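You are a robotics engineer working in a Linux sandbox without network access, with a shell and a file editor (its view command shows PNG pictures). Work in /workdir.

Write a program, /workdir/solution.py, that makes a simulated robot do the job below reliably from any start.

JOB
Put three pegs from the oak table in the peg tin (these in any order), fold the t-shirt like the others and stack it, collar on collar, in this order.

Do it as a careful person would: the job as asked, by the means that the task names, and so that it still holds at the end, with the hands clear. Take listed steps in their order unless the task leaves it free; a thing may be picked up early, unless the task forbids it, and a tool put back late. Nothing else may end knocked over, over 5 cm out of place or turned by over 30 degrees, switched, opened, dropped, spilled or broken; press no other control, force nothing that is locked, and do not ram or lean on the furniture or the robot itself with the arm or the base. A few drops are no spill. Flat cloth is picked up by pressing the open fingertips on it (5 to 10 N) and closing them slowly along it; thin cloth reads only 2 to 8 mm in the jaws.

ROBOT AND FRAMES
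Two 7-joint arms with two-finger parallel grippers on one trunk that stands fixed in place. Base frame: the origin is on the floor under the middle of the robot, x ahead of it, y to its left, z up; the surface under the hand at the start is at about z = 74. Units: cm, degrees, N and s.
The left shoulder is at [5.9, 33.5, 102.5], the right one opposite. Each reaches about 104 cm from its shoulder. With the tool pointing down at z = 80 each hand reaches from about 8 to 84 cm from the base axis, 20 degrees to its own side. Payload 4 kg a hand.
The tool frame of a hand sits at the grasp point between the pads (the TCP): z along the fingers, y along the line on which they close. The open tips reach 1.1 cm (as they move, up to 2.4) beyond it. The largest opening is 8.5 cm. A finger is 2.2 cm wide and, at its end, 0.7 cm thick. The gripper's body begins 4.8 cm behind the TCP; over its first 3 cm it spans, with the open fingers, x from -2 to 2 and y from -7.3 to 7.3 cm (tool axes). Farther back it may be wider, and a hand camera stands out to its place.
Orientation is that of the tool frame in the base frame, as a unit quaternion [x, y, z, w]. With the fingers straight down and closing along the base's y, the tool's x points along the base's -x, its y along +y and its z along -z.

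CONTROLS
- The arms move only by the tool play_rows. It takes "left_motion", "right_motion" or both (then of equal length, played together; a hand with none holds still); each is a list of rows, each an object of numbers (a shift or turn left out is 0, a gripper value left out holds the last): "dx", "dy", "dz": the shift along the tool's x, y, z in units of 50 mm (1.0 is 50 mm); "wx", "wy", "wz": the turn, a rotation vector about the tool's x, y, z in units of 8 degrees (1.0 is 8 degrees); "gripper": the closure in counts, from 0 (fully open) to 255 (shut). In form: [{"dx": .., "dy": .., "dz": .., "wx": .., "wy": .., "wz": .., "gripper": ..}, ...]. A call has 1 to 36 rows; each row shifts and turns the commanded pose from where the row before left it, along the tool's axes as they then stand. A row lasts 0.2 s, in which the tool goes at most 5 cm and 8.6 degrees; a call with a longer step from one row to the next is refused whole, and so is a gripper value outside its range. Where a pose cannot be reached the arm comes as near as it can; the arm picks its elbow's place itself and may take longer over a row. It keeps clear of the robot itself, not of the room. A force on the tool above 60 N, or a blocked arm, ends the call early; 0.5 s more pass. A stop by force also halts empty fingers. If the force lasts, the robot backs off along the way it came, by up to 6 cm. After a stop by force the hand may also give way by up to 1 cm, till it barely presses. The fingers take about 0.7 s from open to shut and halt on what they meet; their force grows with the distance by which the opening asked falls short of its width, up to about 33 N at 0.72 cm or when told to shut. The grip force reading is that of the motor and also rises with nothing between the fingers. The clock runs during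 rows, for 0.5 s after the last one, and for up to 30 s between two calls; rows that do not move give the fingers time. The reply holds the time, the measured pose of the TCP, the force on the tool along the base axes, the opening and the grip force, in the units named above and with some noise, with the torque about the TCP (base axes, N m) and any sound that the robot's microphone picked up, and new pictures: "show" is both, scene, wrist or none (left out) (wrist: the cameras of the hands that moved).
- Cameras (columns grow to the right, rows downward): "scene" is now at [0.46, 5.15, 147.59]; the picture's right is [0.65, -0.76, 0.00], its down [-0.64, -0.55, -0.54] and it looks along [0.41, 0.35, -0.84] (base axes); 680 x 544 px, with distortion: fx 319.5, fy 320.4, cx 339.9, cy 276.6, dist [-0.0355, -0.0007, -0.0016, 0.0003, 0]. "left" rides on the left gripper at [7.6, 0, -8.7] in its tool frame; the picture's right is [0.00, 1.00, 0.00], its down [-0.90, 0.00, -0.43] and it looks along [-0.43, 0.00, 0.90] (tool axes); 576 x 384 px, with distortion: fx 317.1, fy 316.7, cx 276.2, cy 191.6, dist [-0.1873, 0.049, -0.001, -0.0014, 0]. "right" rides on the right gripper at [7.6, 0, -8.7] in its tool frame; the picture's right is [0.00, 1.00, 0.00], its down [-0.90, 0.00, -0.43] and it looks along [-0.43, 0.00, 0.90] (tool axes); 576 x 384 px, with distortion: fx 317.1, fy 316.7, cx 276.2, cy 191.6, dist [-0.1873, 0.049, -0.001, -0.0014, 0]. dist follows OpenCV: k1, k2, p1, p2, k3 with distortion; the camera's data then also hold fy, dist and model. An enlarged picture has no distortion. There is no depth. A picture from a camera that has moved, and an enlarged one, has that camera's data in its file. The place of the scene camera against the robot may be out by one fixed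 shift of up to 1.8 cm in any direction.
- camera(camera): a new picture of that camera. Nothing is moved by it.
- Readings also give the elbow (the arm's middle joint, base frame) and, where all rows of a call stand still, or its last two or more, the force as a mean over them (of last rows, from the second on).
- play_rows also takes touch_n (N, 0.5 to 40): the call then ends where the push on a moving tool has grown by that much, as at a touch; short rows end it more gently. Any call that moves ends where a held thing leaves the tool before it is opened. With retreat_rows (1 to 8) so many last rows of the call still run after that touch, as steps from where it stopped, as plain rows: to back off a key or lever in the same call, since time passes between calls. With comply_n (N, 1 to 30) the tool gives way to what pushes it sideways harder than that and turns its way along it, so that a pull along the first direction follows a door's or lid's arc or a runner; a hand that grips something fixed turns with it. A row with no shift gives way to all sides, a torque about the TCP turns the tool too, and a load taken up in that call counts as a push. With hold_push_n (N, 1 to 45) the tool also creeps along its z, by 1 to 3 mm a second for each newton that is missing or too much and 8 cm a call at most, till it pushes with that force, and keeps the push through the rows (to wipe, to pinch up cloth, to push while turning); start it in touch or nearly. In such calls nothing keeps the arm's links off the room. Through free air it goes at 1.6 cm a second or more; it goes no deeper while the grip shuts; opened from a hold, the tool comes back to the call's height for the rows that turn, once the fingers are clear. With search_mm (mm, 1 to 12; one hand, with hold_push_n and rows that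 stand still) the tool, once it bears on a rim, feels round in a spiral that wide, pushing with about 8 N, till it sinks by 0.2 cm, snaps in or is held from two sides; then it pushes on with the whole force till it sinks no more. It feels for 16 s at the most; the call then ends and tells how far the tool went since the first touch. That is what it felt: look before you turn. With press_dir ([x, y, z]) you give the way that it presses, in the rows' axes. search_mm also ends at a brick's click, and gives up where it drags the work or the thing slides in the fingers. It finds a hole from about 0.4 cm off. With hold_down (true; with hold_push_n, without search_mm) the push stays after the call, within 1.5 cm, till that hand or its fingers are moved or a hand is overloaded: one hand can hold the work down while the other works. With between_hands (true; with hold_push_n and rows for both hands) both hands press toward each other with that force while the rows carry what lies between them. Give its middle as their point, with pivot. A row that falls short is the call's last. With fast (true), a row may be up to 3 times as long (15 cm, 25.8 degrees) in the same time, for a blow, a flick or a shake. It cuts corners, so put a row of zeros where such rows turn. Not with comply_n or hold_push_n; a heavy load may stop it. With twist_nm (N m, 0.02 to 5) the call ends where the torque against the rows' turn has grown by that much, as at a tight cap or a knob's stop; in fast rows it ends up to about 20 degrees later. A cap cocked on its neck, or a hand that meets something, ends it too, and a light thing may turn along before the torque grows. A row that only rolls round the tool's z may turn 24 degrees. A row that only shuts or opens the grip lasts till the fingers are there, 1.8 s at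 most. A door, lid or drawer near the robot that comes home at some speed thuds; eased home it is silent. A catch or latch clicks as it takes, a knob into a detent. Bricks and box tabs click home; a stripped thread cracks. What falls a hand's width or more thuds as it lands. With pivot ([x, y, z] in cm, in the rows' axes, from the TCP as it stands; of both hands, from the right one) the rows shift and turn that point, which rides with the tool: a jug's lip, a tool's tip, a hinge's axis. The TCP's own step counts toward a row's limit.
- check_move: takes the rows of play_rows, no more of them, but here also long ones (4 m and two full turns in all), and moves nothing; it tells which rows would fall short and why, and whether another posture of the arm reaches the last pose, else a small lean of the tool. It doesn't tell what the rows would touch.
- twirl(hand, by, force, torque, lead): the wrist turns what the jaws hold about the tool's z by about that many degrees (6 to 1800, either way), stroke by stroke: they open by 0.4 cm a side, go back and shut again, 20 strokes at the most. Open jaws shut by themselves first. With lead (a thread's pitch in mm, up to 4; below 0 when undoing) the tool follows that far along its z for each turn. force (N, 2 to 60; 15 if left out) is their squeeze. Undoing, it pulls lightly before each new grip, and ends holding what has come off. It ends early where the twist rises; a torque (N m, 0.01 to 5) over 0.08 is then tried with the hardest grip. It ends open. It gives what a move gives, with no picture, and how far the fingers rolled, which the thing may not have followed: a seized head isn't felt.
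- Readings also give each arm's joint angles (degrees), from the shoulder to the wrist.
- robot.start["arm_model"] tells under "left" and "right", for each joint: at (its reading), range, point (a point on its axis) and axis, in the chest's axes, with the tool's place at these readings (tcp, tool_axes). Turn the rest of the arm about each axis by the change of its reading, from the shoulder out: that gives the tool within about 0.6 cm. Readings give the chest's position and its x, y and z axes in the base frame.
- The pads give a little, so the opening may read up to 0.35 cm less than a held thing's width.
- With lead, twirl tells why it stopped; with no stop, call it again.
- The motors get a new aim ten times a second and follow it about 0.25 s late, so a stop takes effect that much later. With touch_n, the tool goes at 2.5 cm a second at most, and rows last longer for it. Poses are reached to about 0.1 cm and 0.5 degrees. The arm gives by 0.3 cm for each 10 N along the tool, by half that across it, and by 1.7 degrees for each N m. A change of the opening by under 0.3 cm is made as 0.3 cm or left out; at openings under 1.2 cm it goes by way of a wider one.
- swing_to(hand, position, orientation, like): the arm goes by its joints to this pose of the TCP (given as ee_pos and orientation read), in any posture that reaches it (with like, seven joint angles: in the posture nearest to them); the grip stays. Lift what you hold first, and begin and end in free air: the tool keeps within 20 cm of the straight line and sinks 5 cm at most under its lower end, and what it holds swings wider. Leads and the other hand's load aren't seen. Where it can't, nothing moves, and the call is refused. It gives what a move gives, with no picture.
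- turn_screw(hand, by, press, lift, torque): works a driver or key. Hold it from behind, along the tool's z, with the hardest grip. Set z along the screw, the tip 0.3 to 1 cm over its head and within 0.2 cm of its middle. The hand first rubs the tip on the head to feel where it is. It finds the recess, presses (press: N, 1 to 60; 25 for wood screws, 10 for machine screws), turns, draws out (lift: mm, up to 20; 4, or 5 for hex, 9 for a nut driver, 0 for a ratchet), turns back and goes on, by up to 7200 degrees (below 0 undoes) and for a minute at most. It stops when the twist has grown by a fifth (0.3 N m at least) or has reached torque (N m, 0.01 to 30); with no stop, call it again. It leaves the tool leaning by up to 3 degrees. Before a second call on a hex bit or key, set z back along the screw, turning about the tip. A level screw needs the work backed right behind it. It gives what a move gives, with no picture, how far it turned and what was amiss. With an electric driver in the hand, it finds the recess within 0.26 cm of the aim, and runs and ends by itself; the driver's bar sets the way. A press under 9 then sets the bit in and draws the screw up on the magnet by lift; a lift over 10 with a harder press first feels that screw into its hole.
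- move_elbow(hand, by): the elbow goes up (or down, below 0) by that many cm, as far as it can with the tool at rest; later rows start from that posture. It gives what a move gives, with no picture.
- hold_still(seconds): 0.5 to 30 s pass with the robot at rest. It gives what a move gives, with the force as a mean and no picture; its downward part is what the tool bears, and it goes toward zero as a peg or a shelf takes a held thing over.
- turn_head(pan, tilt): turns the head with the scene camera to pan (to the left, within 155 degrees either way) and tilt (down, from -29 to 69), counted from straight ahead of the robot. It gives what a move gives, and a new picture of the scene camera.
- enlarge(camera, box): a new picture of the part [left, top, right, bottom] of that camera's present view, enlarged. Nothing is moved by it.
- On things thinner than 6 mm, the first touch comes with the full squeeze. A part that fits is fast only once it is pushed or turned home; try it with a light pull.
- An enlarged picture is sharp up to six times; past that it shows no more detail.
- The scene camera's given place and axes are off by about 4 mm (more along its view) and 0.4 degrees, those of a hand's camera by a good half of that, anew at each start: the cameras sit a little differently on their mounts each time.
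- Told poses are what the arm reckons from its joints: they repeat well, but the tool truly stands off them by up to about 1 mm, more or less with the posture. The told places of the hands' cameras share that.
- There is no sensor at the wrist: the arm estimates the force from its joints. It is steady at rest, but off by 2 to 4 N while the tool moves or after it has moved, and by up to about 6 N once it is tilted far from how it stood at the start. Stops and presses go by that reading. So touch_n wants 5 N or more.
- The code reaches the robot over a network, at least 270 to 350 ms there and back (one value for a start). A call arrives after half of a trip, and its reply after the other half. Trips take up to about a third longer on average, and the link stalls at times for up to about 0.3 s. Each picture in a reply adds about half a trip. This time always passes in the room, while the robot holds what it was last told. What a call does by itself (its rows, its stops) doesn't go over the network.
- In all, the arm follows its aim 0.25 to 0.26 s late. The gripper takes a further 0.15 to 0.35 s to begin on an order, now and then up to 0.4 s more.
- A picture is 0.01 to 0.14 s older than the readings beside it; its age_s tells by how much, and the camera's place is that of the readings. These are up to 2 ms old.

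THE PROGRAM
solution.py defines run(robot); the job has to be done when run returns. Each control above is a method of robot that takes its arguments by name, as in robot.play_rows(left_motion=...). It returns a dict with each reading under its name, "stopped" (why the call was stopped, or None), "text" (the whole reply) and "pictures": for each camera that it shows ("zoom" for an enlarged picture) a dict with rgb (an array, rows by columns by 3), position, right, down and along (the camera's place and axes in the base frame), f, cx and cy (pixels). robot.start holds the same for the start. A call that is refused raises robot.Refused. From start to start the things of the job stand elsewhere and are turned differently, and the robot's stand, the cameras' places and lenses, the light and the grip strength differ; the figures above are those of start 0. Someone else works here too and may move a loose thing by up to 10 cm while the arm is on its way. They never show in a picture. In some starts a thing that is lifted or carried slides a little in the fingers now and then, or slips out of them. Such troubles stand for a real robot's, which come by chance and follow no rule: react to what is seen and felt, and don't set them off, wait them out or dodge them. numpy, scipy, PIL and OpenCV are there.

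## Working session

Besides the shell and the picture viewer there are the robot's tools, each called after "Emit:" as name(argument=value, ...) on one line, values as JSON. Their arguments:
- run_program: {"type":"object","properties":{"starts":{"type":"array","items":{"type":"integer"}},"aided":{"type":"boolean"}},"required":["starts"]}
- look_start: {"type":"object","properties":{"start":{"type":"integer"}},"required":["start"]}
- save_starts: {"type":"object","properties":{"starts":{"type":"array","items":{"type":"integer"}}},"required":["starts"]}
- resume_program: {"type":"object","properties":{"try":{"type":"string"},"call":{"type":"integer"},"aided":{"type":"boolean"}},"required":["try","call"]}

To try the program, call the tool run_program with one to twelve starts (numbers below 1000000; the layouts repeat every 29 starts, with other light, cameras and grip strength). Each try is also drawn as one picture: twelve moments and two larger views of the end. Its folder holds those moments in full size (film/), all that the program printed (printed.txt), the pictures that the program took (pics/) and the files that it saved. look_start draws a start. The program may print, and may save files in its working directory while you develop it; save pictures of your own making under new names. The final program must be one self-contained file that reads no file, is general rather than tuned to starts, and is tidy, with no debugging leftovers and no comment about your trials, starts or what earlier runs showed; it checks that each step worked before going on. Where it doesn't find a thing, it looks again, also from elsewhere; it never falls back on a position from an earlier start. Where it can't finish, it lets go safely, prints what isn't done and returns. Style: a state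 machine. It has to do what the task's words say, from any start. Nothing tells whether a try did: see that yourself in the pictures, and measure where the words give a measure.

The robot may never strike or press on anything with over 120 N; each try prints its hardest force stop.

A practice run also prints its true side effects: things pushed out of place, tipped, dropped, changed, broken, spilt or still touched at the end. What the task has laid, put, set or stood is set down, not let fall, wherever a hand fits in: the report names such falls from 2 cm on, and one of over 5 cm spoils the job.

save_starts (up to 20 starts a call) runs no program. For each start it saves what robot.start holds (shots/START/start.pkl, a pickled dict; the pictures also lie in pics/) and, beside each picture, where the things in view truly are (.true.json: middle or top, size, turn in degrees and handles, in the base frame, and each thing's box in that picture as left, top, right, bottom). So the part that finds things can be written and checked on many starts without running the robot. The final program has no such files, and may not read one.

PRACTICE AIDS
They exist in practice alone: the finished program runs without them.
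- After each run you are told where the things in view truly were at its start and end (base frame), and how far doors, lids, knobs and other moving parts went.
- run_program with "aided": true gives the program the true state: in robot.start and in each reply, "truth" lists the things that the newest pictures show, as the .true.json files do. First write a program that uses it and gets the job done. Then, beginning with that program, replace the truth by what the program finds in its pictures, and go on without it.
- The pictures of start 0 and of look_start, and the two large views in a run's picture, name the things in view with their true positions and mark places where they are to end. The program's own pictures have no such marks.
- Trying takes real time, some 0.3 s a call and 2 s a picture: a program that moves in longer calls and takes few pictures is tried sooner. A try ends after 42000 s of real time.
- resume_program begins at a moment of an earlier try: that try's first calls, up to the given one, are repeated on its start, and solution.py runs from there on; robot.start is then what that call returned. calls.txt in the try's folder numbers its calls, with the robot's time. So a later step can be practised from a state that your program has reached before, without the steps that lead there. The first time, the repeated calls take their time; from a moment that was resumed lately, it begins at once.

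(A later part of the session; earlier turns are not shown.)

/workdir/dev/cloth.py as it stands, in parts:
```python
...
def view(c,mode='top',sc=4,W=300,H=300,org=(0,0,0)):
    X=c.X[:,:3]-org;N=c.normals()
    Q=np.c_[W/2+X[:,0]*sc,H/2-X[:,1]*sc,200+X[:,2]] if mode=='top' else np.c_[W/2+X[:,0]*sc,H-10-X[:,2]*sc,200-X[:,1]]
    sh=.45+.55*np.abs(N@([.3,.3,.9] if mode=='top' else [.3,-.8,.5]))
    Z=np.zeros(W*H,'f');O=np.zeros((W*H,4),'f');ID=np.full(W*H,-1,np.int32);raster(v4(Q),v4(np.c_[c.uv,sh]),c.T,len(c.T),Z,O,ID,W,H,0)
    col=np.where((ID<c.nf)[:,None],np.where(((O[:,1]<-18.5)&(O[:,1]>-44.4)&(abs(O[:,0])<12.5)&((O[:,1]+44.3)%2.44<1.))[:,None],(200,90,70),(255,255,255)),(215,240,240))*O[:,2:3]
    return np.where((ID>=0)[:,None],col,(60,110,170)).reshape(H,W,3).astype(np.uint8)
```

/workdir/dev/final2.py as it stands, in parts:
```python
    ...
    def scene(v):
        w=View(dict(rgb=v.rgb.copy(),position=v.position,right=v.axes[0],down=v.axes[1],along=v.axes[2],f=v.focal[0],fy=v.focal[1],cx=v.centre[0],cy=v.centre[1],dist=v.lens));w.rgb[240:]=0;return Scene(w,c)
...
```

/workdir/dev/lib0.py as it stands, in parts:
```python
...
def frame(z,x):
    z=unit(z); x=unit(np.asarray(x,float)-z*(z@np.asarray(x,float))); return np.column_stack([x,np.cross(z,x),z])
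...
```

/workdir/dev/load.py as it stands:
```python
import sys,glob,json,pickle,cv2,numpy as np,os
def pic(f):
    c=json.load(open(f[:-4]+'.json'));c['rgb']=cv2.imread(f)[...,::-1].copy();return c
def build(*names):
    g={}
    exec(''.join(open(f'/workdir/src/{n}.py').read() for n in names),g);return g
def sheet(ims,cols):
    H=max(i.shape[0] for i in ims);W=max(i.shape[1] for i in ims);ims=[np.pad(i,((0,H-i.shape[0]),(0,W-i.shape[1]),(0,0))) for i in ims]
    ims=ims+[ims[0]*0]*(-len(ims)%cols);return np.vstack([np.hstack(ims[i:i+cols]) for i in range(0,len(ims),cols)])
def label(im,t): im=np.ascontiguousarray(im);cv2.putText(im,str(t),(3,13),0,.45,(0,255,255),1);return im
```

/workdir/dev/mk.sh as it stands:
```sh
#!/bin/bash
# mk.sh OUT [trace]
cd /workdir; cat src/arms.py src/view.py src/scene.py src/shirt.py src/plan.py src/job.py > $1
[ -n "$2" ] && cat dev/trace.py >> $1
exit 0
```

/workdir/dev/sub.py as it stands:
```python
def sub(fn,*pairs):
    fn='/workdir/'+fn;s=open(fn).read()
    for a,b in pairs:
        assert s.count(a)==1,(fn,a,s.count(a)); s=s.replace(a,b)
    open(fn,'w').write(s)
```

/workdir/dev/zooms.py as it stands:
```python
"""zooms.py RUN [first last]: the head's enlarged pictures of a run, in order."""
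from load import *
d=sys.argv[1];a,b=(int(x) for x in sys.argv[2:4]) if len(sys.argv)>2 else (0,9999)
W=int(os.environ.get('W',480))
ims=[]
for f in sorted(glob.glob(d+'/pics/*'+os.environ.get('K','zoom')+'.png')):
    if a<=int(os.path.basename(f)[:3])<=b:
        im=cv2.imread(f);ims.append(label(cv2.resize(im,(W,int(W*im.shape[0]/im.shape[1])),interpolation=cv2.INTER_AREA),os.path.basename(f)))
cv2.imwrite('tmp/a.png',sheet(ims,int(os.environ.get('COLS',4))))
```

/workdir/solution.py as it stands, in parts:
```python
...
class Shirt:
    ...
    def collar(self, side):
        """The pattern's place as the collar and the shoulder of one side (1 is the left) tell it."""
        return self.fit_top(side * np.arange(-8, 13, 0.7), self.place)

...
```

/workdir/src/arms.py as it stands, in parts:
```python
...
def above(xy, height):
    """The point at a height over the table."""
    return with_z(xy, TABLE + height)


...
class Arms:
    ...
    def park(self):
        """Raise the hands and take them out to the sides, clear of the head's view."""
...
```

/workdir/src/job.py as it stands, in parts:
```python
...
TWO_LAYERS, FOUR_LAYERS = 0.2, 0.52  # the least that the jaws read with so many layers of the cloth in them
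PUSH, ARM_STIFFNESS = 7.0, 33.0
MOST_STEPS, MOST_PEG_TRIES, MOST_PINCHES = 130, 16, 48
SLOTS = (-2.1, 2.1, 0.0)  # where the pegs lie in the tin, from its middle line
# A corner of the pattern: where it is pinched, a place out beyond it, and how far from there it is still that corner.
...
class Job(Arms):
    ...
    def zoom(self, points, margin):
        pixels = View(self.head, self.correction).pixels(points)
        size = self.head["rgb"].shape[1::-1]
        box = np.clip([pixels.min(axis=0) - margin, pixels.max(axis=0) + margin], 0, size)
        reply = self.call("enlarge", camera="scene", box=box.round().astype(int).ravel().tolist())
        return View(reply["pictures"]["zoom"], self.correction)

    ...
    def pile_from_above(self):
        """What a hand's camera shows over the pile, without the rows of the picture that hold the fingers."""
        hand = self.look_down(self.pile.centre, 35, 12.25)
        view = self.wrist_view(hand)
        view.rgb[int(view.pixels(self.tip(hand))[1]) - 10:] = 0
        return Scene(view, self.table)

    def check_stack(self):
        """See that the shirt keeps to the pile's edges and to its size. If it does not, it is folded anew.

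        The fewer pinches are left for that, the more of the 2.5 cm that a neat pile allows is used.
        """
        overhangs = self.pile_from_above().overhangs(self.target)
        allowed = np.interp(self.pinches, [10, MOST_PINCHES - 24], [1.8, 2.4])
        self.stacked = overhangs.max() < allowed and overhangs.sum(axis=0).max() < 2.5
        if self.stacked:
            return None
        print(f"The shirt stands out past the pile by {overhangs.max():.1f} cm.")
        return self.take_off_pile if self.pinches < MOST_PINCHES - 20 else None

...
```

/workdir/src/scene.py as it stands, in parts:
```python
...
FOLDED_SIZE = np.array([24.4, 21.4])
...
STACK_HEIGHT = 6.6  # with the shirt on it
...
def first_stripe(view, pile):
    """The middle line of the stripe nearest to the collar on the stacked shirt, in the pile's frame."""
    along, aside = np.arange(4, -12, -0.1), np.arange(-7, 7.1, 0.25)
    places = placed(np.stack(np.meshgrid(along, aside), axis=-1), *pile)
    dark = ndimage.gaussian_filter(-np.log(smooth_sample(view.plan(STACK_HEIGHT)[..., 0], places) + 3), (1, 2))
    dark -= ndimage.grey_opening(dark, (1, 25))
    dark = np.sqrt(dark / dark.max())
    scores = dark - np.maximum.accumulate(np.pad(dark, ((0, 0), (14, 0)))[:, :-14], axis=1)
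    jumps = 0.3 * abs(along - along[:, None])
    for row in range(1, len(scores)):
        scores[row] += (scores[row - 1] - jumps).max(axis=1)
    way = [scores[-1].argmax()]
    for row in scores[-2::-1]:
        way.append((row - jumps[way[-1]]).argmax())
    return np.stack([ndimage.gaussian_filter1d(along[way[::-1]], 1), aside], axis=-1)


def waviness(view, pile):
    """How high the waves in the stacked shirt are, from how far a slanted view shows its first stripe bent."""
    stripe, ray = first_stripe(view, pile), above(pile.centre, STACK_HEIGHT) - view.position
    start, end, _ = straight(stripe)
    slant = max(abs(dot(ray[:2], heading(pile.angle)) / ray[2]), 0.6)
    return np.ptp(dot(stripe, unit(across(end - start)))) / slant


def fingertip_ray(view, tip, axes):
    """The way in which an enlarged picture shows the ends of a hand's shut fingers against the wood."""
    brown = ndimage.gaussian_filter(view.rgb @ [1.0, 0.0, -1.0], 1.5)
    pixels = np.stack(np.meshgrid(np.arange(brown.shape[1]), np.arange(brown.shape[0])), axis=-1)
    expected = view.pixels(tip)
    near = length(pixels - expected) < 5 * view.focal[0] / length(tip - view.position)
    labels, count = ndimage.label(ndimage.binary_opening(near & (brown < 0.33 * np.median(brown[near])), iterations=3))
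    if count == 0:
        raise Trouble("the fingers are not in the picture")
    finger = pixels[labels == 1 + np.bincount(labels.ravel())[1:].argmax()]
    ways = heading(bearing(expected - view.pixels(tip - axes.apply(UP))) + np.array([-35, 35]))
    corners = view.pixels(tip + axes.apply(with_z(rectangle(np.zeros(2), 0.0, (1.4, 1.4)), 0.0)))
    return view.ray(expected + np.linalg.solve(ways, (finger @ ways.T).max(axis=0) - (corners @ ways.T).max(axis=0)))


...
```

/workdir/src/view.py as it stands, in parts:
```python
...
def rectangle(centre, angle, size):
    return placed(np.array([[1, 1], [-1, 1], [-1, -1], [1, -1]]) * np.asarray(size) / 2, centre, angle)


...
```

View /workdir/tmp/a.png

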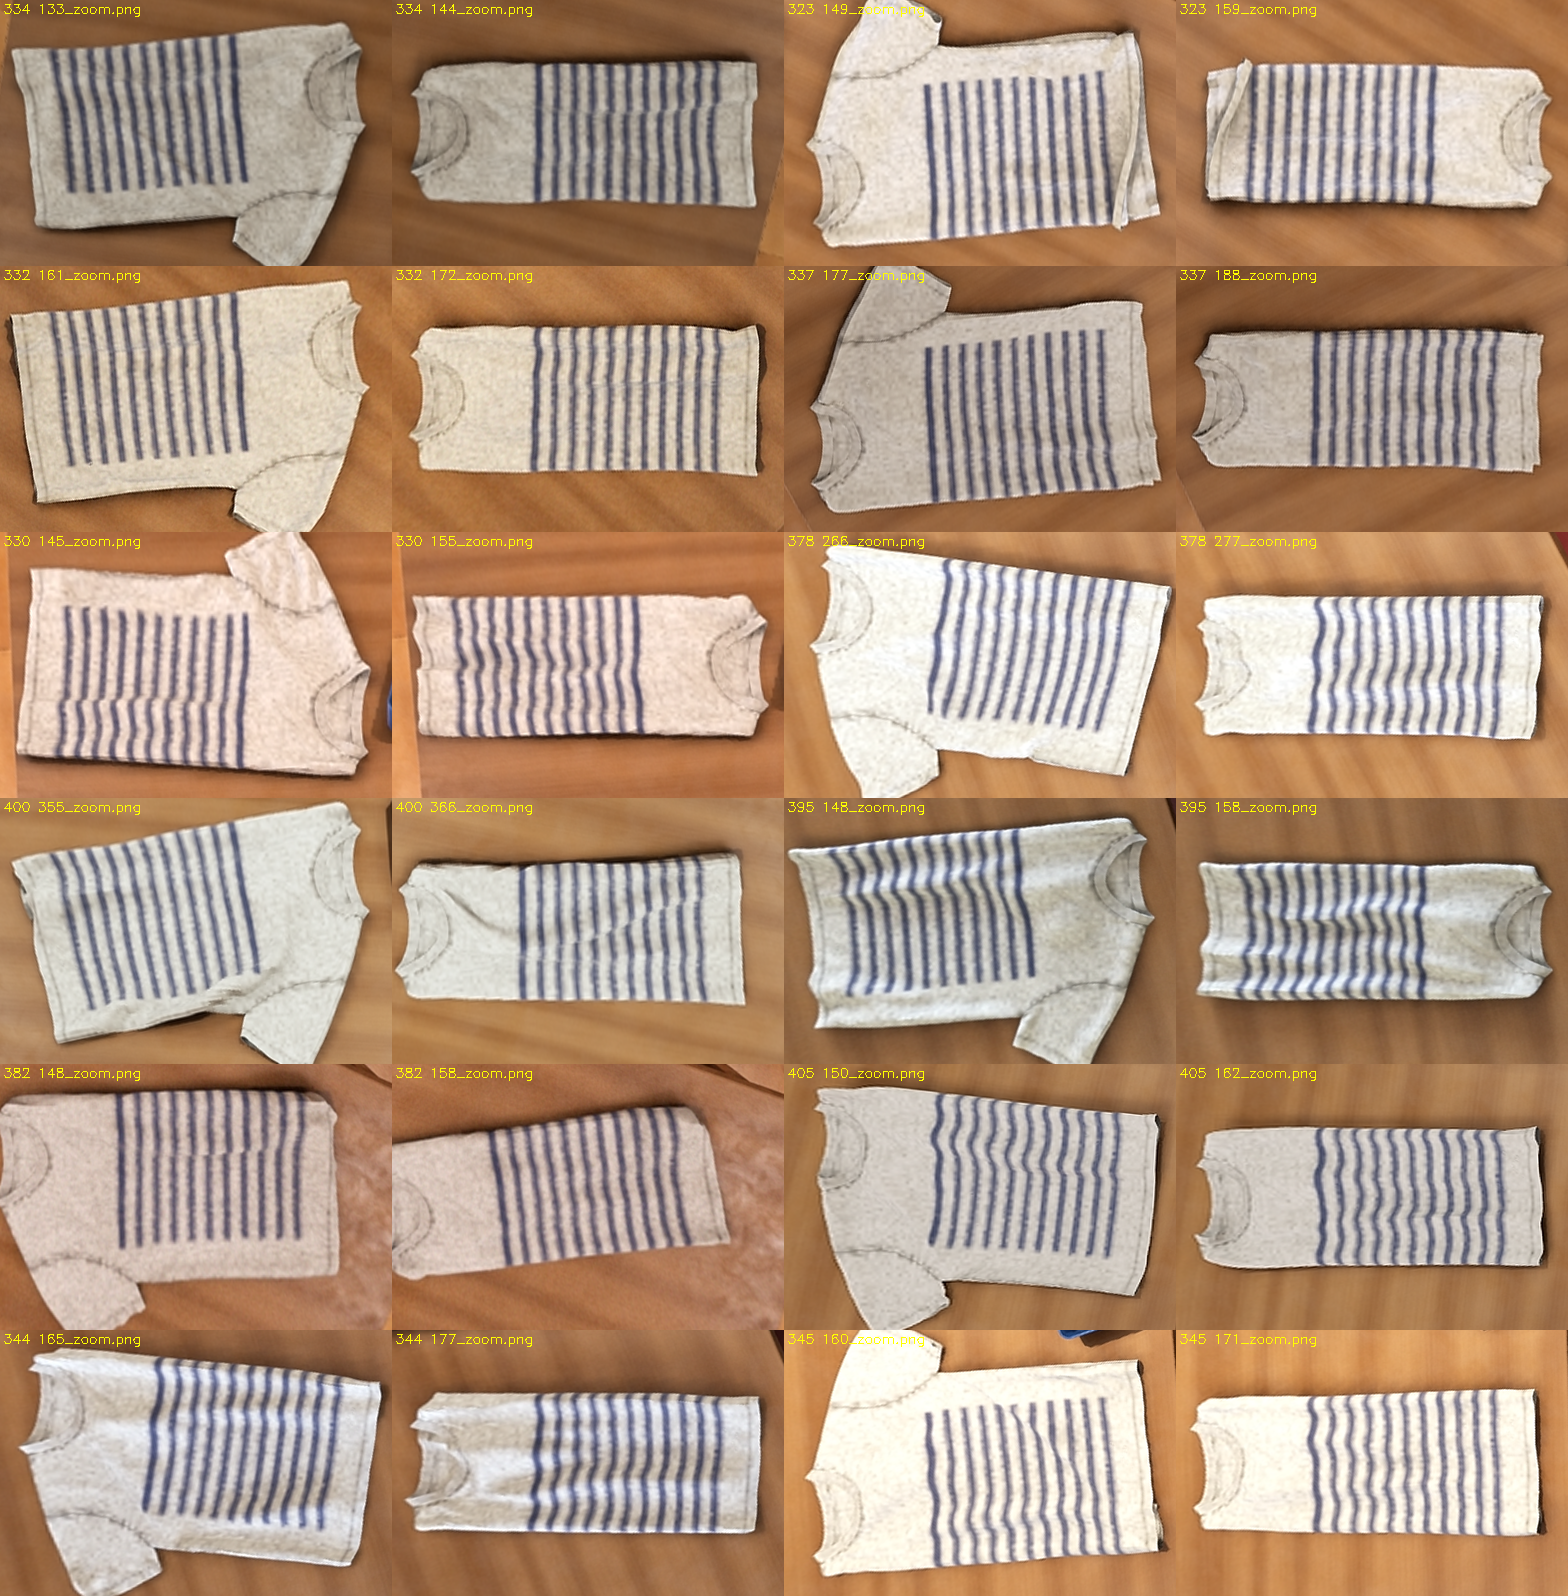

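```bash
cd /workdir && python3 - <<'EOF'
import sys;sys.path.insert(0,'dev')
from sub import sub
f='src/scene.py' if 'def fingertip_ray' in open('src/scene.py').read() else 'src/view.py'
sub(f,('jumps = 0.3 * abs','jumps = 0.4 * abs'),
('''    """The middle line of the stripe nearest to the collar on the stacked shirt, in the pile's frame."""
''','''    """The middle line of the stacked shirt's first stripe, in the pile's frame.

    It is the best unbroken way across the shirt through places that are dark with nothing dark toward the collar.
    """
'''))
sub('src/job.py',('MOST_STEPS, MOST_PEG_TRIES, MOST_PINCHES = 130, 16, 48','MOST_STEPS, MOST_PEG_TRIES, MOST_PINCHES = 150, 16, 60'),
('''        """See that the shirt keeps to the pile's edges and to its size. If it does not, it is folded anew.

        The fewer pinches are left for that, the more of the 2.5 cm that a neat pile allows is used.
        """
        overhangs = self.pile_from_above().overhangs(self.target)
        allowed = np.interp(self.pinches, [10, MOST_PINCHES - 24], [1.8, 2.4])
        self.stacked = overhangs.max() < allowed and overhangs.sum(axis=0).max() < 2.5
        if self.stacked:
            return None
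        print(f"The shirt stands out past the pile by {overhangs.max():.1f} cm.")
''','''        """See that the shirt is smooth and keeps to the pile's edges and to its size. If not, it is folded anew.

        The fewer pinches are left for that, the more of the 2.5 cm that a neat pile allows is used.
        """
        overhangs = self.pile_from_above().overhangs(self.target)
        self.park()
        waves = waviness(self.zoom(above(rectangle(*self.target, FOLDED_SIZE), STACK_HEIGHT), 25), self.target)
        allowed = np.interp(self.pinches, [10, MOST_PINCHES / 2], [1.8, 2.4])
        self.stacked = overhangs.max() < allowed and overhangs.sum(axis=0).max() < 2.5 and waves < HIGHEST_WAVES
        if self.stacked:
            return None
        print(f"The shirt stands out past the pile by {overhangs.max():.1f} cm, and has waves of {waves:.1f} cm.")
'''),
('PUSH, ARM_STIFFNESS = 7.0, 33.0\n','PUSH, ARM_STIFFNESS = 7.0, 33.0\nHIGHEST_WAVES = 1.5  # in the top of a shirt that counts as smooth\n'))
EOF
dev/mk.sh tmp/cand.py; diff solution.py tmp/cand.py; awk 'length>120' tmp/cand.py; python3 -m pyflakes tmp/cand.py 2>&1 | head; FILM=1 python3 dev/ridge2.py runs/02[89]_* runs/03[01]_*; grep -n "def park" -A22 src/arms.py; stat -c '%y %n' runs/031_start379/solution.py runs/031_start379/pics/000_left.png runs/031_start379/film.png runs/030_start353/film.png
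```

```text
461a462
> STACK_HEIGHT = 6.6  # with the shirt on it
595a597,624
> def first_stripe(view, pile):
>     """The middle line of the stacked shirt's first stripe, in the pile's frame.
> 
>     It is the best unbroken way across the shirt through places that are dark with nothing dark toward the collar.
>     """
>     along, aside = np.arange(4, -12, -0.1), np.arange(-7, 7.1, 0.25)
>     places = placed(np.stack(np.meshgrid(along, aside), axis=-1), *pile)
>     dark = ndimage.gaussian_filter(-np.log(smooth_sample(view.plan(STACK_HEIGHT)[..., 0], places) + 3), (1, 2))
>     dark -= ndimage.grey_opening(dark, (1, 25))
>     dark = np.sqrt(dark / dark.max())
>     scores = dark - np.maximum.accumulate(np.pad(dark, ((0, 0), (14, 0)))[:, :-14], axis=1)
>     jumps = 0.4 * abs(along - along[:, None])
>     for row in range(1, len(scores)):
>         scores[row] += (scores[row - 1] - jumps).max(axis=1)
>     way = [scores[-1].argmax()]
>     for row in scores[-2::-1]:
>         way.append((row - jumps[way[-1]]).argmax())
>     return np.stack([ndimage.gaussian_filter1d(along[way[::-1]], 1), aside], axis=-1)
> 
> 
> def waviness(view, pile):
>     """How high the waves in the stacked shirt are, from how far a slanted view shows its first stripe bent."""
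>     stripe, ray = first_stripe(view, pile), above(pile.centre, STACK_HEIGHT) - view.position
>     start, end, _ = straight(stripe)
>     slant = max(abs(dot(ray[:2], heading(pile.angle)) / ray[2]), 0.6)
>     return np.ptp(dot(stripe, unit(across(end - start)))) / slant
> 
> 
1142c1171,1172
< MOST_STEPS, MOST_PEG_TRIES, MOST_PINCHES = 130, 16, 48
---
> HIGHEST_WAVES = 1.5  # in the top of a shirt that counts as smooth
> MOST_STEPS, MOST_PEG_TRIES, MOST_PINCHES = 150, 16, 60
1743c1773
<         """See that the shirt keeps to the pile's edges and to its size. If it does not, it is folded anew.
---
>         """See that the shirt is smooth and keeps to the pile's edges and to its size. If not, it is folded anew.
1748,1749c1778,1781
<         allowed = np.interp(self.pinches, [10, MOST_PINCHES - 24], [1.8, 2.4])
<         self.stacked = overhangs.max() < allowed and overhangs.sum(axis=0).max() < 2.5
---
>         self.park()
>         waves = waviness(self.zoom(above(rectangle(*self.target, FOLDED_SIZE), STACK_HEIGHT), 25), self.target)
>         allowed = np.interp(self.pinches, [10, MOST_PINCHES / 2], [1.8, 2.4])
>         self.stacked = overhangs.max() < allowed and overhangs.sum(axis=0).max() < 2.5 and waves < HIGHEST_WAVES
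1752c1784
<         print(f"The shirt stands out past the pile by {overhangs.max():.1f} cm.")
---
>         print(f"The shirt stands out past the pile by {overhangs.max():.1f} cm, and has waves of {waves:.1f} cm.")
python3.13: No module named pyflakes
366:2.8(2.0) 334:2.3(2.2) 353:2.3(1.5) 323:1.7(1.4) 332:1.7(1.1) 337:1.7(1.6) 330:1.6(1.2) 378:1.6(1.4) 343:1.5(1.2) 400:1.5(1.3) 338:1.4(1.1) 321:1.4(1.0) 379:1.4(1.0) 336:1.3(1.2) 326:1.3(1.2) 331:1.3(1.3) 319:1.2(1.2) 395:1.2(1.4) 346:1.2(0.8) 383:1.2(0.6) 392:1.1(1.2) 399:1.1(0.5) 349:1.0(0.9) 329:1.0(1.0) 325:1.0(1.0) 322:1.0(1.0) 339:1.0(1.0) 341:1.0(0.7) 370:1.0(0.8) 377:1.0(0.9) 387:1.0(1.0) 320:0.9(1.2) 342:0.9(0.9) 333:0.8(0.7) 340:0.8(0.7) 347:0.8(0.8) 324:0.8(0.9) 358:0.7(0.7) 411:0.7(0.7) 328:0.7(0.6) 335:0.7(0.6) 345:0.6(0.6) 327:0.6(0.6) 344:0.5(0.5) 405:0.5(0.5) 382:0.4(0.3)
301:    def parking(hand):
302-        tip = above(SHOULDER[hand][:2] + 46 * heading(72.0 * SIDE[hand]), 30)
303-        return hold_posture(hand, tip, outward(hand, tip))
304-
305:    def parked(self, hand):
306-        return length(self.tip(hand) - self.parking(hand).tip) < 2
307-
308-    def reset(self, hand):
309-        """Swing to the parking place with the elbow upright."""
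310-        goal = self.parking(hand)
311-        self.call("swing_to", hand=hand, position=(goal.tip - FINGER * goal.pointing).tolist(),
312-                  orientation=tool_axes(goal).as_quat().tolist(), like=[-72, 21, 0, 77, 0, 82, 0])
313-
314:    def park(self):
315-        """Raise the hands and take them out to the sides, clear of the head's view."""
316-        away = {hand: self.posture(hand) for hand in HANDS if not self.parked(hand)}
317-        if away:
318-            tips = {hand: with_z(now.tip, max(now.tip[2], TABLE + 24)) for hand, now in away.items()}
319-            with suppress(Trouble):
320-                self.move([{hand: hold_posture(hand, tips[hand], now.yaw, partner(tips, hand))
321-                            for hand, now in away.items()}], 1.5)
322-                self.move(self.arcs({hand: self.parking(hand) for hand in away}), 1.5)
323-        for hand in sorted(HANDS, key=lambda name: -SIDE[name] * self.tip(name)[1]):
324-            if not self.parked(hand) or max(abs(self.now[hand + "_joint angles"][joint]) for joint in (2, 4)) > 30:
325-                self.reset(hand)
326-
327-
328-def closure(opening):
329-    return float(255 * (1 - opening / 8.5))
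330-
331-
332-def partner(places, hand):
333-    """The other hand's place, if it has one."""
334-    return next((place for name, place in places.items() if name != hand), None)
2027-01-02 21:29:33.050196844 +0000 runs/031_start379/solution.py
1970-01-01 00:00:00.000000000 +0000 runs/031_start379/pics/000_left.png
1970-01-01 00:00:00.000000000 +0000 runs/031_start379/film.png
1970-01-01 00:00:00.000000000 +0000 runs/030_start353/film.png
```

```bash
cd /workdir && cp tmp/cand.py solution.py && cp solution.py tmp/sol_wave15.py && python3 -c "import ast;ast.parse(open('solution.py').read());import solution;print('ok')" && rm -rf __pycache__
```

```text
ok
```

Emit:
run_program(starts=[435,436,437,438,439,440,441,442,443,444,445,446])

```text
start 435: the program ran to its end; ended at 751 s after 250 calls; force stops 0; side effects: none; picture: runs/032_start435/film.png
truly, at the start (base frame, cm): peg middle [63.9, 52.8, 74.8], turned -8.0 degrees; dolly tin top [30.6, 2.0, 74.4], turned -85.0 degrees; peg middle [39.4, 29.0, 74.8], turned 79.0 degrees; peg middle [30.6, 27.2, 74.8], turned 119.0 degrees; white t-shirt middle [50.5, 38.8, 77.3], its own corners (two of the hem, then the upper outer ends) [[47.5, 39.7, 77.3], [50.2, 35.4, 74.1], [53.0, 44.8, 74.1], [55.0, 27.5, 74.1]], the middle of its top edge [55.6, 36.7, 74.1], 18% lying open; peg tin middle [30.6, 2.0, 76.2], turned -85.0 degrees; folded white t-shirt middle [53.3, 4.1, 77.1], turned -91.0 degrees; folded white t-shirt middle [54.2, 4.3, 75.0], turned -94.0 degrees
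truly, at the end (base frame, cm): peg middle [33.2, 2.6, 75.2], turned 94.0 degrees; dolly tin top [30.3, 1.9, 74.4], turned -86.0 degrees; peg middle [27.6, 1.3, 75.2], turned 95.0 degrees; peg middle [30.4, 1.6, 75.2], turned -86.0 degrees; white t-shirt middle [52.6, 3.3, 79.5], its own corners (two of the hem, then the upper outer ends) [[63.5, 5.5, 79.1], [64.5, -4.2, 79.4], [58.8, 3.7, 80.2], [57.3, 1.4, 78.8]], the middle of its top edge [64.6, 3.0, 78.7], 28% lying open
The shirt stands out past the pile by 1.8 cm, and has waves of 0.8 cm.

start 436: the program ran to its end; ended at 443 s after 158 calls; force stops 0; side effects: none; picture: runs/032_start436/film.png
truly, at the start (base frame, cm): peg middle [41.2, 20.7, 74.8], turned 158.0 degrees; dolly tin top [40.9, -53.2, 74.4], turned 109.0 degrees; peg middle [36.6, -6.3, 74.8], turned 41.0 degrees; peg middle [77.8, -23.9, 74.8], turned 144.0 degrees; white t-shirt middle [60.1, -0.7, 77.3], its own corners (two of the hem, then the upper outer ends) [[57.3, 0.7, 77.3], [59.2, -4.0, 74.1], [63.6, 4.8, 74.1], [62.5, -12.6, 74.1]], the middle of its top edge [64.8, -3.6, 74.1], 18% lying open; peg tin middle [40.9, -53.2, 76.2], turned 109.0 degrees; folded white t-shirt middle [64.4, -52.7, 77.1], turned -87.0 degrees; folded white t-shirt middle [65.4, -52.0, 75.0], turned -89.0 degrees
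truly, at the end (base frame, cm): peg middle [43.7, -52.3, 75.2], turned -69.0 degrees; dolly tin top [41.2, -53.1, 74.4], turned 109.0 degrees; peg middle [39.0, -53.5, 75.2], turned 110.0 degrees; peg middle [41.5, -53.2, 75.2], turned -69.0 degrees; white t-shirt middle [63.4, -53.6, 79.8], its own corners (two of the hem, then the upper outer ends) [[76.0, -45.8, 79.0], [75.0, -56.9, 78.6], [67.0, -51.7, 79.1], [65.7, -56.6, 80.5]], the middle of its top edge [74.5, -53.6, 80.2], 26% lying open; peg tin middle [41.2, -53.1, 76.2], turned 109.0 degrees

start 437: the program ran to its end; ended at 1598 s after 541 calls; force stops 0; side effects: none; picture: runs/032_start437/film.png
truly, at the start (base frame, cm): peg middle [31.4, -27.2, 74.8], turned 61.0 degrees; dolly tin top [38.4, -56.3, 74.4], turned 85.0 degrees; peg middle [38.7, 6.3, 74.8], turned -64.0 degrees; peg middle [52.1, -31.4, 74.8], turned -160.0 degrees; white t-shirt middle [56.5, -12.3, 77.3], its own corners (two of the hem, then the upper outer ends) [[53.8, -10.6, 77.3], [55.4, -15.5, 74.1], [60.4, -7.0, 74.1], [58.2, -24.3, 74.1]], the middle of its top edge [61.0, -15.5, 74.1], 18% lying open; peg tin middle [38.4, -56.3, 76.2], turned 85.0 degrees; folded white t-shirt middle [60.8, -52.9, 77.1], turned -78.0 degrees; folded white t-shirt middle [61.9, -51.6, 75.0], turned -80.0 degrees
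truly, at the end (base frame, cm): peg middle [41.3, -56.1, 75.2], turned 88.0 degrees; dolly tin top [38.7, -56.4, 74.4], turned 85.0 degrees; peg middle [36.7, -55.4, 75.2], turned 80.0 degrees; peg middle [39.0, -56.4, 75.2], turned -95.0 degrees; white t-shirt middle [60.5, -53.6, 79.4], its own corners (two of the hem, then the upper outer ends) [[69.9, -49.6, 79.5], [72.5, -57.0, 78.8], [64.7, -51.6, 78.8], [68.4, -53.0, 79.3]], the middle of its top edge [72.5, -53.7, 79.2], 27% lying open; peg tin middle [38.7, -56.4, 76.2], turned 85.0 degrees
unfold: stopped in row 4 (left hand): the held thing left the tool; the commanded pose is now the measured one
fold_second_side: the first side fold is not straight, or the rest is not flat
The shirt stands out past the pile by 1.3 cm, and has waves of 1.5 cm.
fold_second_side: the first side fold is not straight, or the rest is not flat
fold_second_side: the first side fold is not straight, or the rest is not flat
fold_second_side: the first side fold is not straight, or the rest is not flat
The shirt stands out past the pile by 2.3 cm, and has waves of 1.8 cm.
Not done: the t-shirt is not folded neatly on the pile.

start 438: the program ran to its end; ended at 875 s after 291 calls; force stops 0; side effects: none; picture: runs/032_start438/film.png
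truly, at the start (base frame, cm): peg middle [60.3, 50.3, 74.8], turned 80.0 degrees; dolly tin top [45.0, -13.9, 74.4], turned 97.0 degrees; peg middle [57.2, 11.6, 74.8], turned -29.0 degrees; peg middle [36.1, 19.3, 74.8], turned -11.0 degrees; white t-shirt middle [55.5, 33.8, 77.3], its own corners (two of the hem, then the upper outer ends) [[52.5, 34.8, 77.3], [55.1, 30.4, 74.1], [58.0, 39.9, 74.1], [60.0, 22.5, 74.1]], the middle of its top edge [60.6, 31.7, 74.1], 18% lying open; peg tin middle [45.0, -13.9, 76.2], turned 97.0 degrees
truly, at the end (base frame, cm): peg middle [48.1, -12.8, 75.2], turned 100.0 degrees; dolly tin top [45.3, -13.9, 74.4], turned 97.0 degrees; peg middle [42.6, -14.7, 75.2], turned -83.0 degrees; peg middle [45.4, -13.7, 75.2], turned -83.0 degrees; white t-shirt middle [68.2, -10.6, 79.5], its own corners (two of the hem, then the upper outer ends) [[78.9, -4.7, 78.6], [82.0, -13.3, 78.6], [71.7, -6.7, 79.5], [73.2, -12.2, 79.3]], the middle of its top edge [80.7, -10.5, 79.7], 28% lying open
The shirt stands out past the pile by 1.0 cm, and has waves of 2.4 cm.
fold_second_side: the first side fold is not straight, or the rest is not flat

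start 439: the program ran to its end; ended at 420 s after 145 calls; force stops 0; side effects: none; picture: runs/032_start439/film.png
truly, at the start (base frame, cm): peg middle [37.7, 22.6, 74.8], turned 121.0 degrees; dolly tin top [36.0, -22.2, 74.4], turned -76.0 degrees; peg middle [39.4, -2.0, 74.8], turned 39.0 degrees; peg middle [67.8, 42.1, 74.8], turned 13.0 degrees; white t-shirt middle [61.0, 14.6, 77.3], its own corners (two of the hem, then the upper outer ends) [[58.3, 16.2, 77.3], [59.9, 11.3, 74.1], [64.8, 19.9, 74.1], [62.9, 2.6, 74.1]], the middle of its top edge [65.6, 11.5, 74.1], 18% lying open; peg tin middle [36.0, -22.2, 76.2], turned -76.0 degrees
truly, at the end (base frame, cm): peg middle [39.2, -21.6, 75.2], turned -75.0 degrees; dolly tin top [36.2, -22.1, 74.4], turned -76.0 degrees; peg middle [33.7, -22.6, 75.2], turned 105.0 degrees; peg middle [36.6, -22.3, 75.2], turned -76.0 degrees; white t-shirt middle [64.0, -24.6, 79.7], its own corners (two of the hem, then the upper outer ends) [[75.3, -18.1, 78.9], [72.5, -22.3, 79.4], [67.6, -19.4, 80.5], [68.9, -24.5, 80.3]], the middle of its top edge [75.3, -22.5, 78.4], 25% lying open
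move_peg: the jaws missed the peg

start 440: the program ran to its end; ended at 1181 s after 499 calls; force stops 0; side effects: sailor top on the floor; picture: runs/032_start440/film.png
truly, at the start (base frame, cm): peg middle [66.6, 24.8, 74.8], turned 165.0 degrees; dolly tin top [35.5, 0.9, 74.4], turned -88.0 degrees; peg middle [38.9, 33.3, 74.8], turned 112.0 degrees; peg middle [29.4, 48.8, 74.8], turned -95.0 degrees; white t-shirt middle [50.5, 38.8, 77.3], its own corners (two of the hem, then the upper outer ends) [[47.5, 39.7, 77.3], [50.2, 35.4, 74.1], [53.0, 44.8, 74.1], [55.0, 27.5, 74.1]], the middle of its top edge [55.6, 36.7, 74.1], 18% lying open; peg tin middle [35.5, 0.9, 76.2], turned -88.0 degrees; folded white t-shirt middle [66.1, 1.9, 77.1], turned -109.0 degrees; folded white t-shirt middle [67.1, 2.0, 75.0], turned -112.0 degrees
truly, at the end (base frame, cm): peg middle [38.5, 1.4, 75.2], turned 98.0 degrees; dolly tin top [35.9, 1.0, 74.4], turned -88.0 degrees; peg middle [33.7, 1.3, 75.2], turned 88.0 degrees; peg middle [36.2, 0.7, 75.2], turned 93.0 degrees; white t-shirt middle [97.9, 54.7, 2.6], its own corners (two of the hem, then the upper outer ends) [[91.5, 68.0, 1.1], [98.5, 68.3, 2.0], [109.6, 49.8, 0.7], [93.4, 46.7, 0.7]], the middle of its top edge [100.7, 57.4, 1.4], 23% lying open
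unfold: no loose shirt is in sight
unfold: no loose shirt is in sight
unfold: no loose shirt is in sight
unfold: no loose shirt is in sight
unfold: no loose shirt is in sight
unfold: no loose shirt is in sight
unfold: no loose shirt is in sight
unfold: no loose shirt is in sight
unfold: no loose shirt is in sight
unfold: no loose shirt is in sight
unfold: no loose shirt is in sight
unfold: no loose shirt is in sight
unfold: no loose shirt is in sight
unfold: no loose shirt is in sight
unfold: no loose shirt is in sight
unfold: no loose shirt is in sight
unfold: no loose shirt is in sight
unfold: no loose shirt is in sight
unfold: no loose shirt is in sight
unfold: no loose shirt is in sight
unfold: no loose shirt is in sight
unfold: no loose shirt is in sight
unfold: no loose shirt is in sight
unfold: no loose shirt is in sight
Not done: the t-shirt is not folded neatly on the pile.

start 441: the program ran to its end; ended at 1699 s after 571 calls; force stops 0; side effects: none; picture: runs/032_start441/film.png
truly, at the start (base frame, cm): peg middle [67.9, 11.5, 74.8], turned 82.0 degrees; dolly tin top [40.1, 14.0, 74.4], turned 94.0 degrees; peg middle [51.2, 44.5, 74.8], turned 175.0 degrees; peg middle [79.2, 25.7, 74.8], turned -20.0 degrees; white t-shirt middle [60.5, 28.8, 77.3], its own corners (two of the hem, then the upper outer ends) [[57.5, 29.7, 77.3], [60.2, 25.4, 74.1], [63.0, 34.8, 74.1], [65.0, 17.5, 74.1]], the middle of its top edge [65.6, 26.7, 74.1], 18% lying open; peg tin middle [40.1, 14.0, 76.2], turned 94.0 degrees; folded white t-shirt middle [61.3, -13.3, 77.1], turned -61.0 degrees; folded white t-shirt middle [61.9, -12.4, 75.0], turned -64.0 degrees
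truly, at the end (base frame, cm): peg middle [42.7, 13.6, 75.2], turned -86.0 degrees; dolly tin top [40.3, 13.8, 74.4], turned 95.0 degrees; peg middle [37.3, 13.0, 75.2], turned 98.0 degrees; peg middle [40.0, 14.1, 75.2], turned -84.0 degrees; white t-shirt middle [60.8, -14.4, 79.5], its own corners (two of the hem, then the upper outer ends) [[67.7, -2.7, 78.5], [74.8, -12.6, 79.5], [67.2, -10.4, 79.6], [65.9, -14.9, 79.4]], the middle of its top edge [71.9, -11.8, 79.4], 28% lying open
fold_second_side: the first side fold is not straight, or the rest is not flat
The shirt stands out past the pile by 2.2 cm, and has waves of 0.6 cm.
unfold: a pinch took too little cloth
unfold: a pinch took too little cloth
The shirt stands out past the pile by 2.3 cm, and has waves of 0.9 cm.
fold_second_side: the first side fold is not straight, or the rest is not flat

start 442: the program ran to its end; ended at 380 s after 128 calls; force stops 0; side effects: none; picture: runs/032_start442/film.png
truly, at the start (base frame, cm): peg middle [60.0, 40.7, 74.8], turned -8.0 degrees; dolly tin top [29.4, -28.5, 74.4], turned -95.0 degrees; peg middle [34.3, -0.2, 74.8], turned 50.0 degrees; peg middle [28.6, 14.9, 74.8], turned 61.0 degrees; white t-shirt middle [54.7, 10.3, 77.3], its own corners (two of the hem, then the upper outer ends) [[51.6, 11.1, 77.3], [54.5, 6.8, 74.1], [57.0, 16.4, 74.1], [59.6, -0.8, 74.1]], the middle of its top edge [59.9, 8.4, 74.1], 18% lying open; folded white t-shirt middle [52.2, -21.3, 77.1], turned -88.0 degrees; folded white t-shirt middle [53.1, -20.7, 75.0], turned -90.0 degrees; peg tin middle [29.4, -28.5, 76.2], turned -95.0 degrees
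truly, at the end (base frame, cm): peg middle [32.3, -28.6, 75.2], turned -94.0 degrees; dolly tin top [29.5, -28.5, 74.4], turned -95.0 degrees; peg middle [26.7, -27.8, 75.2], turned 86.0 degrees; peg middle [29.5, -28.7, 75.2], turned -95.0 degrees; white t-shirt middle [51.5, -22.1, 79.3], its own corners (two of the hem, then the upper outer ends) [[63.2, -16.9, 78.6], [62.8, -23.4, 79.1], [58.7, -20.4, 79.3], [57.3, -25.4, 79.2]], the middle of its top edge [62.9, -21.9, 79.3], 27% lying open

start 443: the program ran to its end; ended at 438 s after 151 calls; force stops 0; side effects: none; picture: runs/032_start443/film.png
truly, at the start (base frame, cm): peg middle [53.5, 33.4, 74.8], turned 27.0 degrees; dolly tin top [43.7, -23.7, 74.4], turned -90.0 degrees; peg middle [43.6, -38.3, 74.8], turned -144.0 degrees; peg middle [72.4, -13.6, 74.8], turned -149.0 degrees; white t-shirt middle [61.8, 19.8, 77.3], its own corners (two of the hem, then the upper outer ends) [[59.5, 21.9, 77.3], [60.0, 16.8, 74.1], [66.6, 24.1, 74.1], [61.1, 7.6, 74.1]], the middle of its top edge [65.6, 15.7, 74.1], 18% lying open; peg tin middle [43.7, -23.7, 76.2], turned -90.0 degrees; folded white t-shirt middle [64.0, -33.1, 77.1], turned -92.0 degrees; folded white t-shirt middle [64.9, -33.0, 75.0], turned -94.0 degrees
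truly, at the end (base frame, cm): peg middle [46.8, -24.6, 75.2], turned -92.0 degrees; dolly tin top [43.9, -23.8, 74.4], turned -89.0 degrees; peg middle [41.3, -25.3, 75.2], turned -74.0 degrees; peg middle [44.0, -23.9, 75.2], turned -88.0 degrees; white t-shirt middle [63.9, -33.2, 79.5], its own corners (two of the hem, then the upper outer ends) [[75.7, -27.5, 79.1], [75.4, -37.6, 79.6], [68.8, -31.5, 79.3], [69.9, -36.2, 80.0]], the middle of its top edge [75.6, -34.3, 79.3], 27% lying open

start 444: the program ran to its end; ended at 414 s after 145 calls; force stops 0; side effects: none; picture: runs/032_start444/film.png
truly, at the start (base frame, cm): peg middle [39.5, -18.8, 74.8], turned -175.0 degrees; dolly tin top [65.4, -25.3, 74.4], turned 167.0 degrees; peg middle [27.5, -23.4, 74.8], turned -39.0 degrees; peg middle [61.8, 20.3, 74.8], turned -114.0 degrees; white t-shirt middle [54.2, 0.9, 77.3], its own corners (two of the hem, then the upper outer ends) [[51.1, 1.6, 77.3], [54.1, -2.6, 74.1], [56.2, 7.1, 74.1], [59.5, -10.1, 74.1]], the middle of its top edge [59.4, -0.8, 74.1], 18% lying open; peg tin middle [65.4, -25.3, 76.2], turned 167.0 degrees; folded white t-shirt middle [58.7, -46.0, 77.1], turned -94.0 degrees; folded white t-shirt middle [59.6, -46.1, 75.0], turned -97.0 degrees
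truly, at the end (base frame, cm): peg middle [65.7, -21.8, 75.2], turned 165.0 degrees; dolly tin top [65.4, -24.9, 74.4], turned 166.0 degrees; peg middle [63.9, -27.2, 75.2], turned 165.0 degrees; peg middle [65.1, -24.5, 75.2], turned 166.0 degrees; white t-shirt middle [58.1, -46.4, 79.4], its own corners (two of the hem, then the upper outer ends) [[70.2, -40.7, 79.2], [68.5, -52.0, 79.0], [63.9, -44.5, 78.9], [61.8, -50.6, 79.7]], the middle of its top edge [69.6, -47.5, 79.0], 27% lying open

start 445: the program ran to its end; ended at 412 s after 143 calls; force stops 0; side effects: none; picture: runs/032_start445/film.png
truly, at the start (base frame, cm): peg middle [65.7, 50.7, 74.8], turned -165.0 degrees; dolly tin top [50.7, -14.8, 74.4], turned -85.0 degrees; peg middle [67.7, 15.5, 74.8], turned -2.0 degrees; peg middle [45.3, 19.6, 74.8], turned 55.0 degrees; white t-shirt middle [60.5, 28.8, 77.3], its own corners (two of the hem, then the upper outer ends) [[57.5, 29.8, 77.3], [60.1, 25.4, 74.1], [63.0, 34.9, 74.1], [65.0, 17.5, 74.1]], the middle of its top edge [65.6, 26.7, 74.1], 18% lying open; peg tin middle [50.7, -14.8, 76.2], turned -85.0 degrees
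truly, at the end (base frame, cm): peg middle [53.8, -14.0, 75.2], turned 95.0 degrees; dolly tin top [50.9, -14.8, 74.4], turned -85.0 degrees; peg middle [48.3, -15.7, 75.2], turned -85.0 degrees; peg middle [51.1, -14.9, 75.2], turned 95.0 degrees; white t-shirt middle [75.0, -16.0, 79.3], its own corners (two of the hem, then the upper outer ends) [[84.2, -3.6, 79.3], [86.9, -16.7, 79.2], [79.9, -11.9, 78.7], [80.9, -16.0, 79.7]], the middle of its top edge [86.2, -13.0, 79.0], 28% lying open

start 446: the program ran to its end; ended at 420 s after 145 calls; force stops 0; side effects: none; picture: runs/032_start446/film.png
truly, at the start (base frame, cm): peg middle [56.2, 35.2, 74.8], turned -64.0 degrees; dolly tin top [59.6, -8.3, 74.4], turned 163.0 degrees; peg middle [37.9, -28.4, 74.8], turned 85.0 degrees; peg middle [44.4, 14.5, 74.8], turned -111.0 degrees; white t-shirt middle [66.3, 17.0, 77.3], its own corners (two of the hem, then the upper outer ends) [[63.3, 18.0, 77.3], [66.0, 13.6, 74.1], [68.9, 23.0, 74.1], [70.7, 5.7, 74.1]], the middle of its top edge [71.4, 14.9, 74.1], 18% lying open; peg tin middle [59.6, -8.3, 76.2], turned 163.0 degrees; folded white t-shirt middle [65.1, -29.4, 77.1], turned -99.0 degrees; folded white t-shirt middle [66.1, -29.8, 75.0], turned -102.0 degrees
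truly, at the end (base frame, cm): peg middle [59.5, -10.0, 75.2], turned -19.0 degrees; dolly tin top [59.7, -7.9, 74.4], turned 162.0 degrees; peg middle [60.0, -5.4, 75.2], turned 162.0 degrees; peg middle [59.7, -7.7, 75.2], turned 163.0 degrees; white t-shirt middle [64.3, -29.3, 79.5], its own corners (two of the hem, then the upper outer ends) [[77.3, -26.5, 79.1], [75.5, -34.2, 79.3], [68.3, -27.5, 78.6], [67.4, -31.5, 79.9]], the middle of its top edge [75.7, -31.7, 78.9], 26% lying open
```

View /workdir/runs/032_start440/film.png

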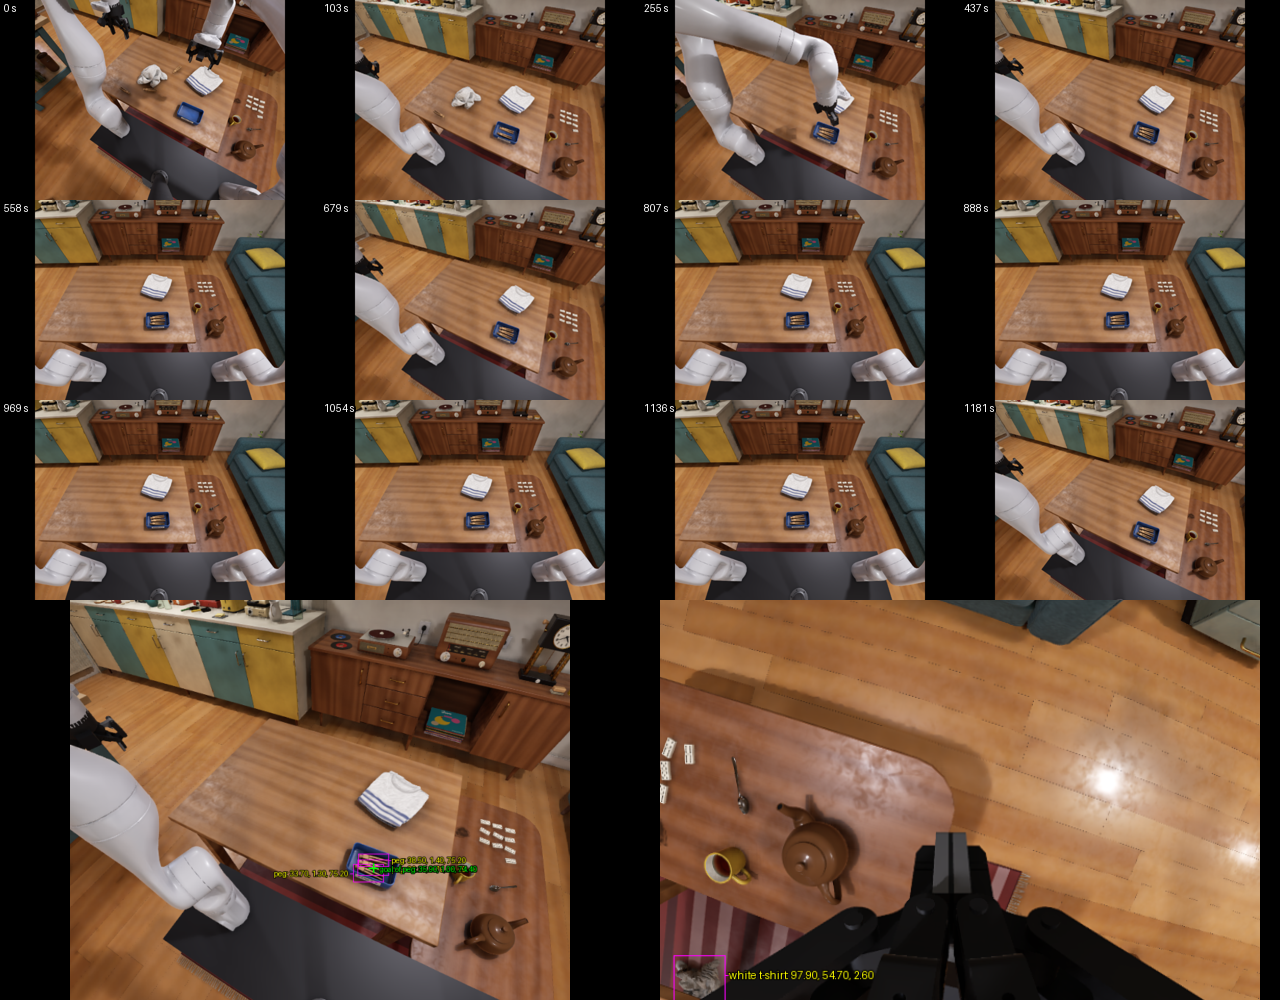

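```bash
cd /workdir; ls runs/032_start440/pics/*.png | xargs -n1 basename | head -40 | tr '\n' ' '; sed -n 60,150p runs/032_start440/calls.txt | tr '\n' ';'; python3 dev/zooms.py runs/032_start440 60 170
```

```text
000_left.png 000_right.png 000_scene.png 005_scene.png 006_scene.png 007_zoom.png 010_zoom.png 011_zoom.png 015_zoom.png 018_left.png 025_left.png 034_zoom.png 037_left.png 044_left.png 053_zoom.png 056_left.png 063_left.png 071_zoom.png 072_zoom.png 075_left.png 079_zoom.png 080_zoom.png 092_zoom.png 106_zoom.png 109_scene.png 110_scene.png 111_zoom.png 113_zoom.png 114_zoom.png 118_zoom.png 119_zoom.png 121_left.png 125_zoom.png 126_zoom.png 129_scene.png 130_scene.png 131_zoom.png 133_zoom.png 134_zoom.png 137_zoom.png 60 157.3 s enlarge;61 163.1 s play_rows;62 165.3 s play_rows;63 166.8 s play_rows;64 169.4 s play_rows;65 172.6 s play_rows;66 179.4 s play_rows;67 181.1 s play_rows;68 184.4 s play_rows;69 184.8 s enlarge;70 191.1 s play_rows;71 193.3 s play_rows;72 195.4 s play_rows;73 196.4 s play_rows;74 199.1 s play_rows;75 203.2 s play_rows;76 206.0 s play_rows;77 211.6 s play_rows;78 213.8 s play_rows;79 219.5 s play_rows;80 219.8 s enlarge;81 222.0 s swing_to;82 223.8 s swing_to;83 225.4 s turn_head;84 227.4 s turn_head;85 228.3 s enlarge;86 235.6 s play_rows;87 235.9 s enlarge;88 236.5 s enlarge;89 238.2 s play_rows;90 242.2 s play_rows;91 242.6 s enlarge;92 246.1 s enlarge;93 250.7 s play_rows;94 251.1 s camera;95 255.3 s play_rows;96 259.8 s play_rows;97 260.2 s enlarge;98 261.0 s enlarge;99 263.8 s swing_to;100 266.0 s swing_to;101 267.6 s turn_head;102 269.5 s turn_head;103 270.4 s enlarge;104 277.5 s play_rows;105 277.8 s enlarge;106 278.3 s enlarge;107 280.1 s play_rows;108 283.6 s play_rows;109 284.0 s enlarge;110 287.5 s enlarge;111 292.1 s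 play_rows;112 292.4 s camera;113 296.6 s play_rows;114 301.2 s play_rows;115 301.5 s enlarge;116 302.4 s enlarge;117 305.1 s swing_to;118 306.5 s swing_to;119 308.1 s turn_head;120 310.0 s turn_head;121 310.9 s enlarge;122 318.2 s play_rows;123 318.5 s enlarge;124 319.0 s enlarge;125 320.7 s play_rows;126 324.7 s play_rows;127 325.0 s enlarge;128 328.6 s enlarge;129 333.2 s play_rows;130 333.5 s camera;131 337.6 s play_rows;132 342.4 s play_rows;133 342.7 s enlarge;134 343.5 s enlarge;135 346.4 s swing_to;136 348.6 s swing_to;137 350.2 s turn_head;138 352.2 s turn_head;139 353.0 s enlarge;140 360.2 s play_rows;141 360.5 s enlarge;142 361.0 s enlarge;143 362.8 s play_rows;144 366.7 s play_rows;145 367.0 s enlarge;146 370.6 s enlarge;147 375.8 s play_rows;148 376.1 s camera;149 381.1 s play_rows;150 385.6 s play_rows;xargs: basename: terminated by signal 13
```

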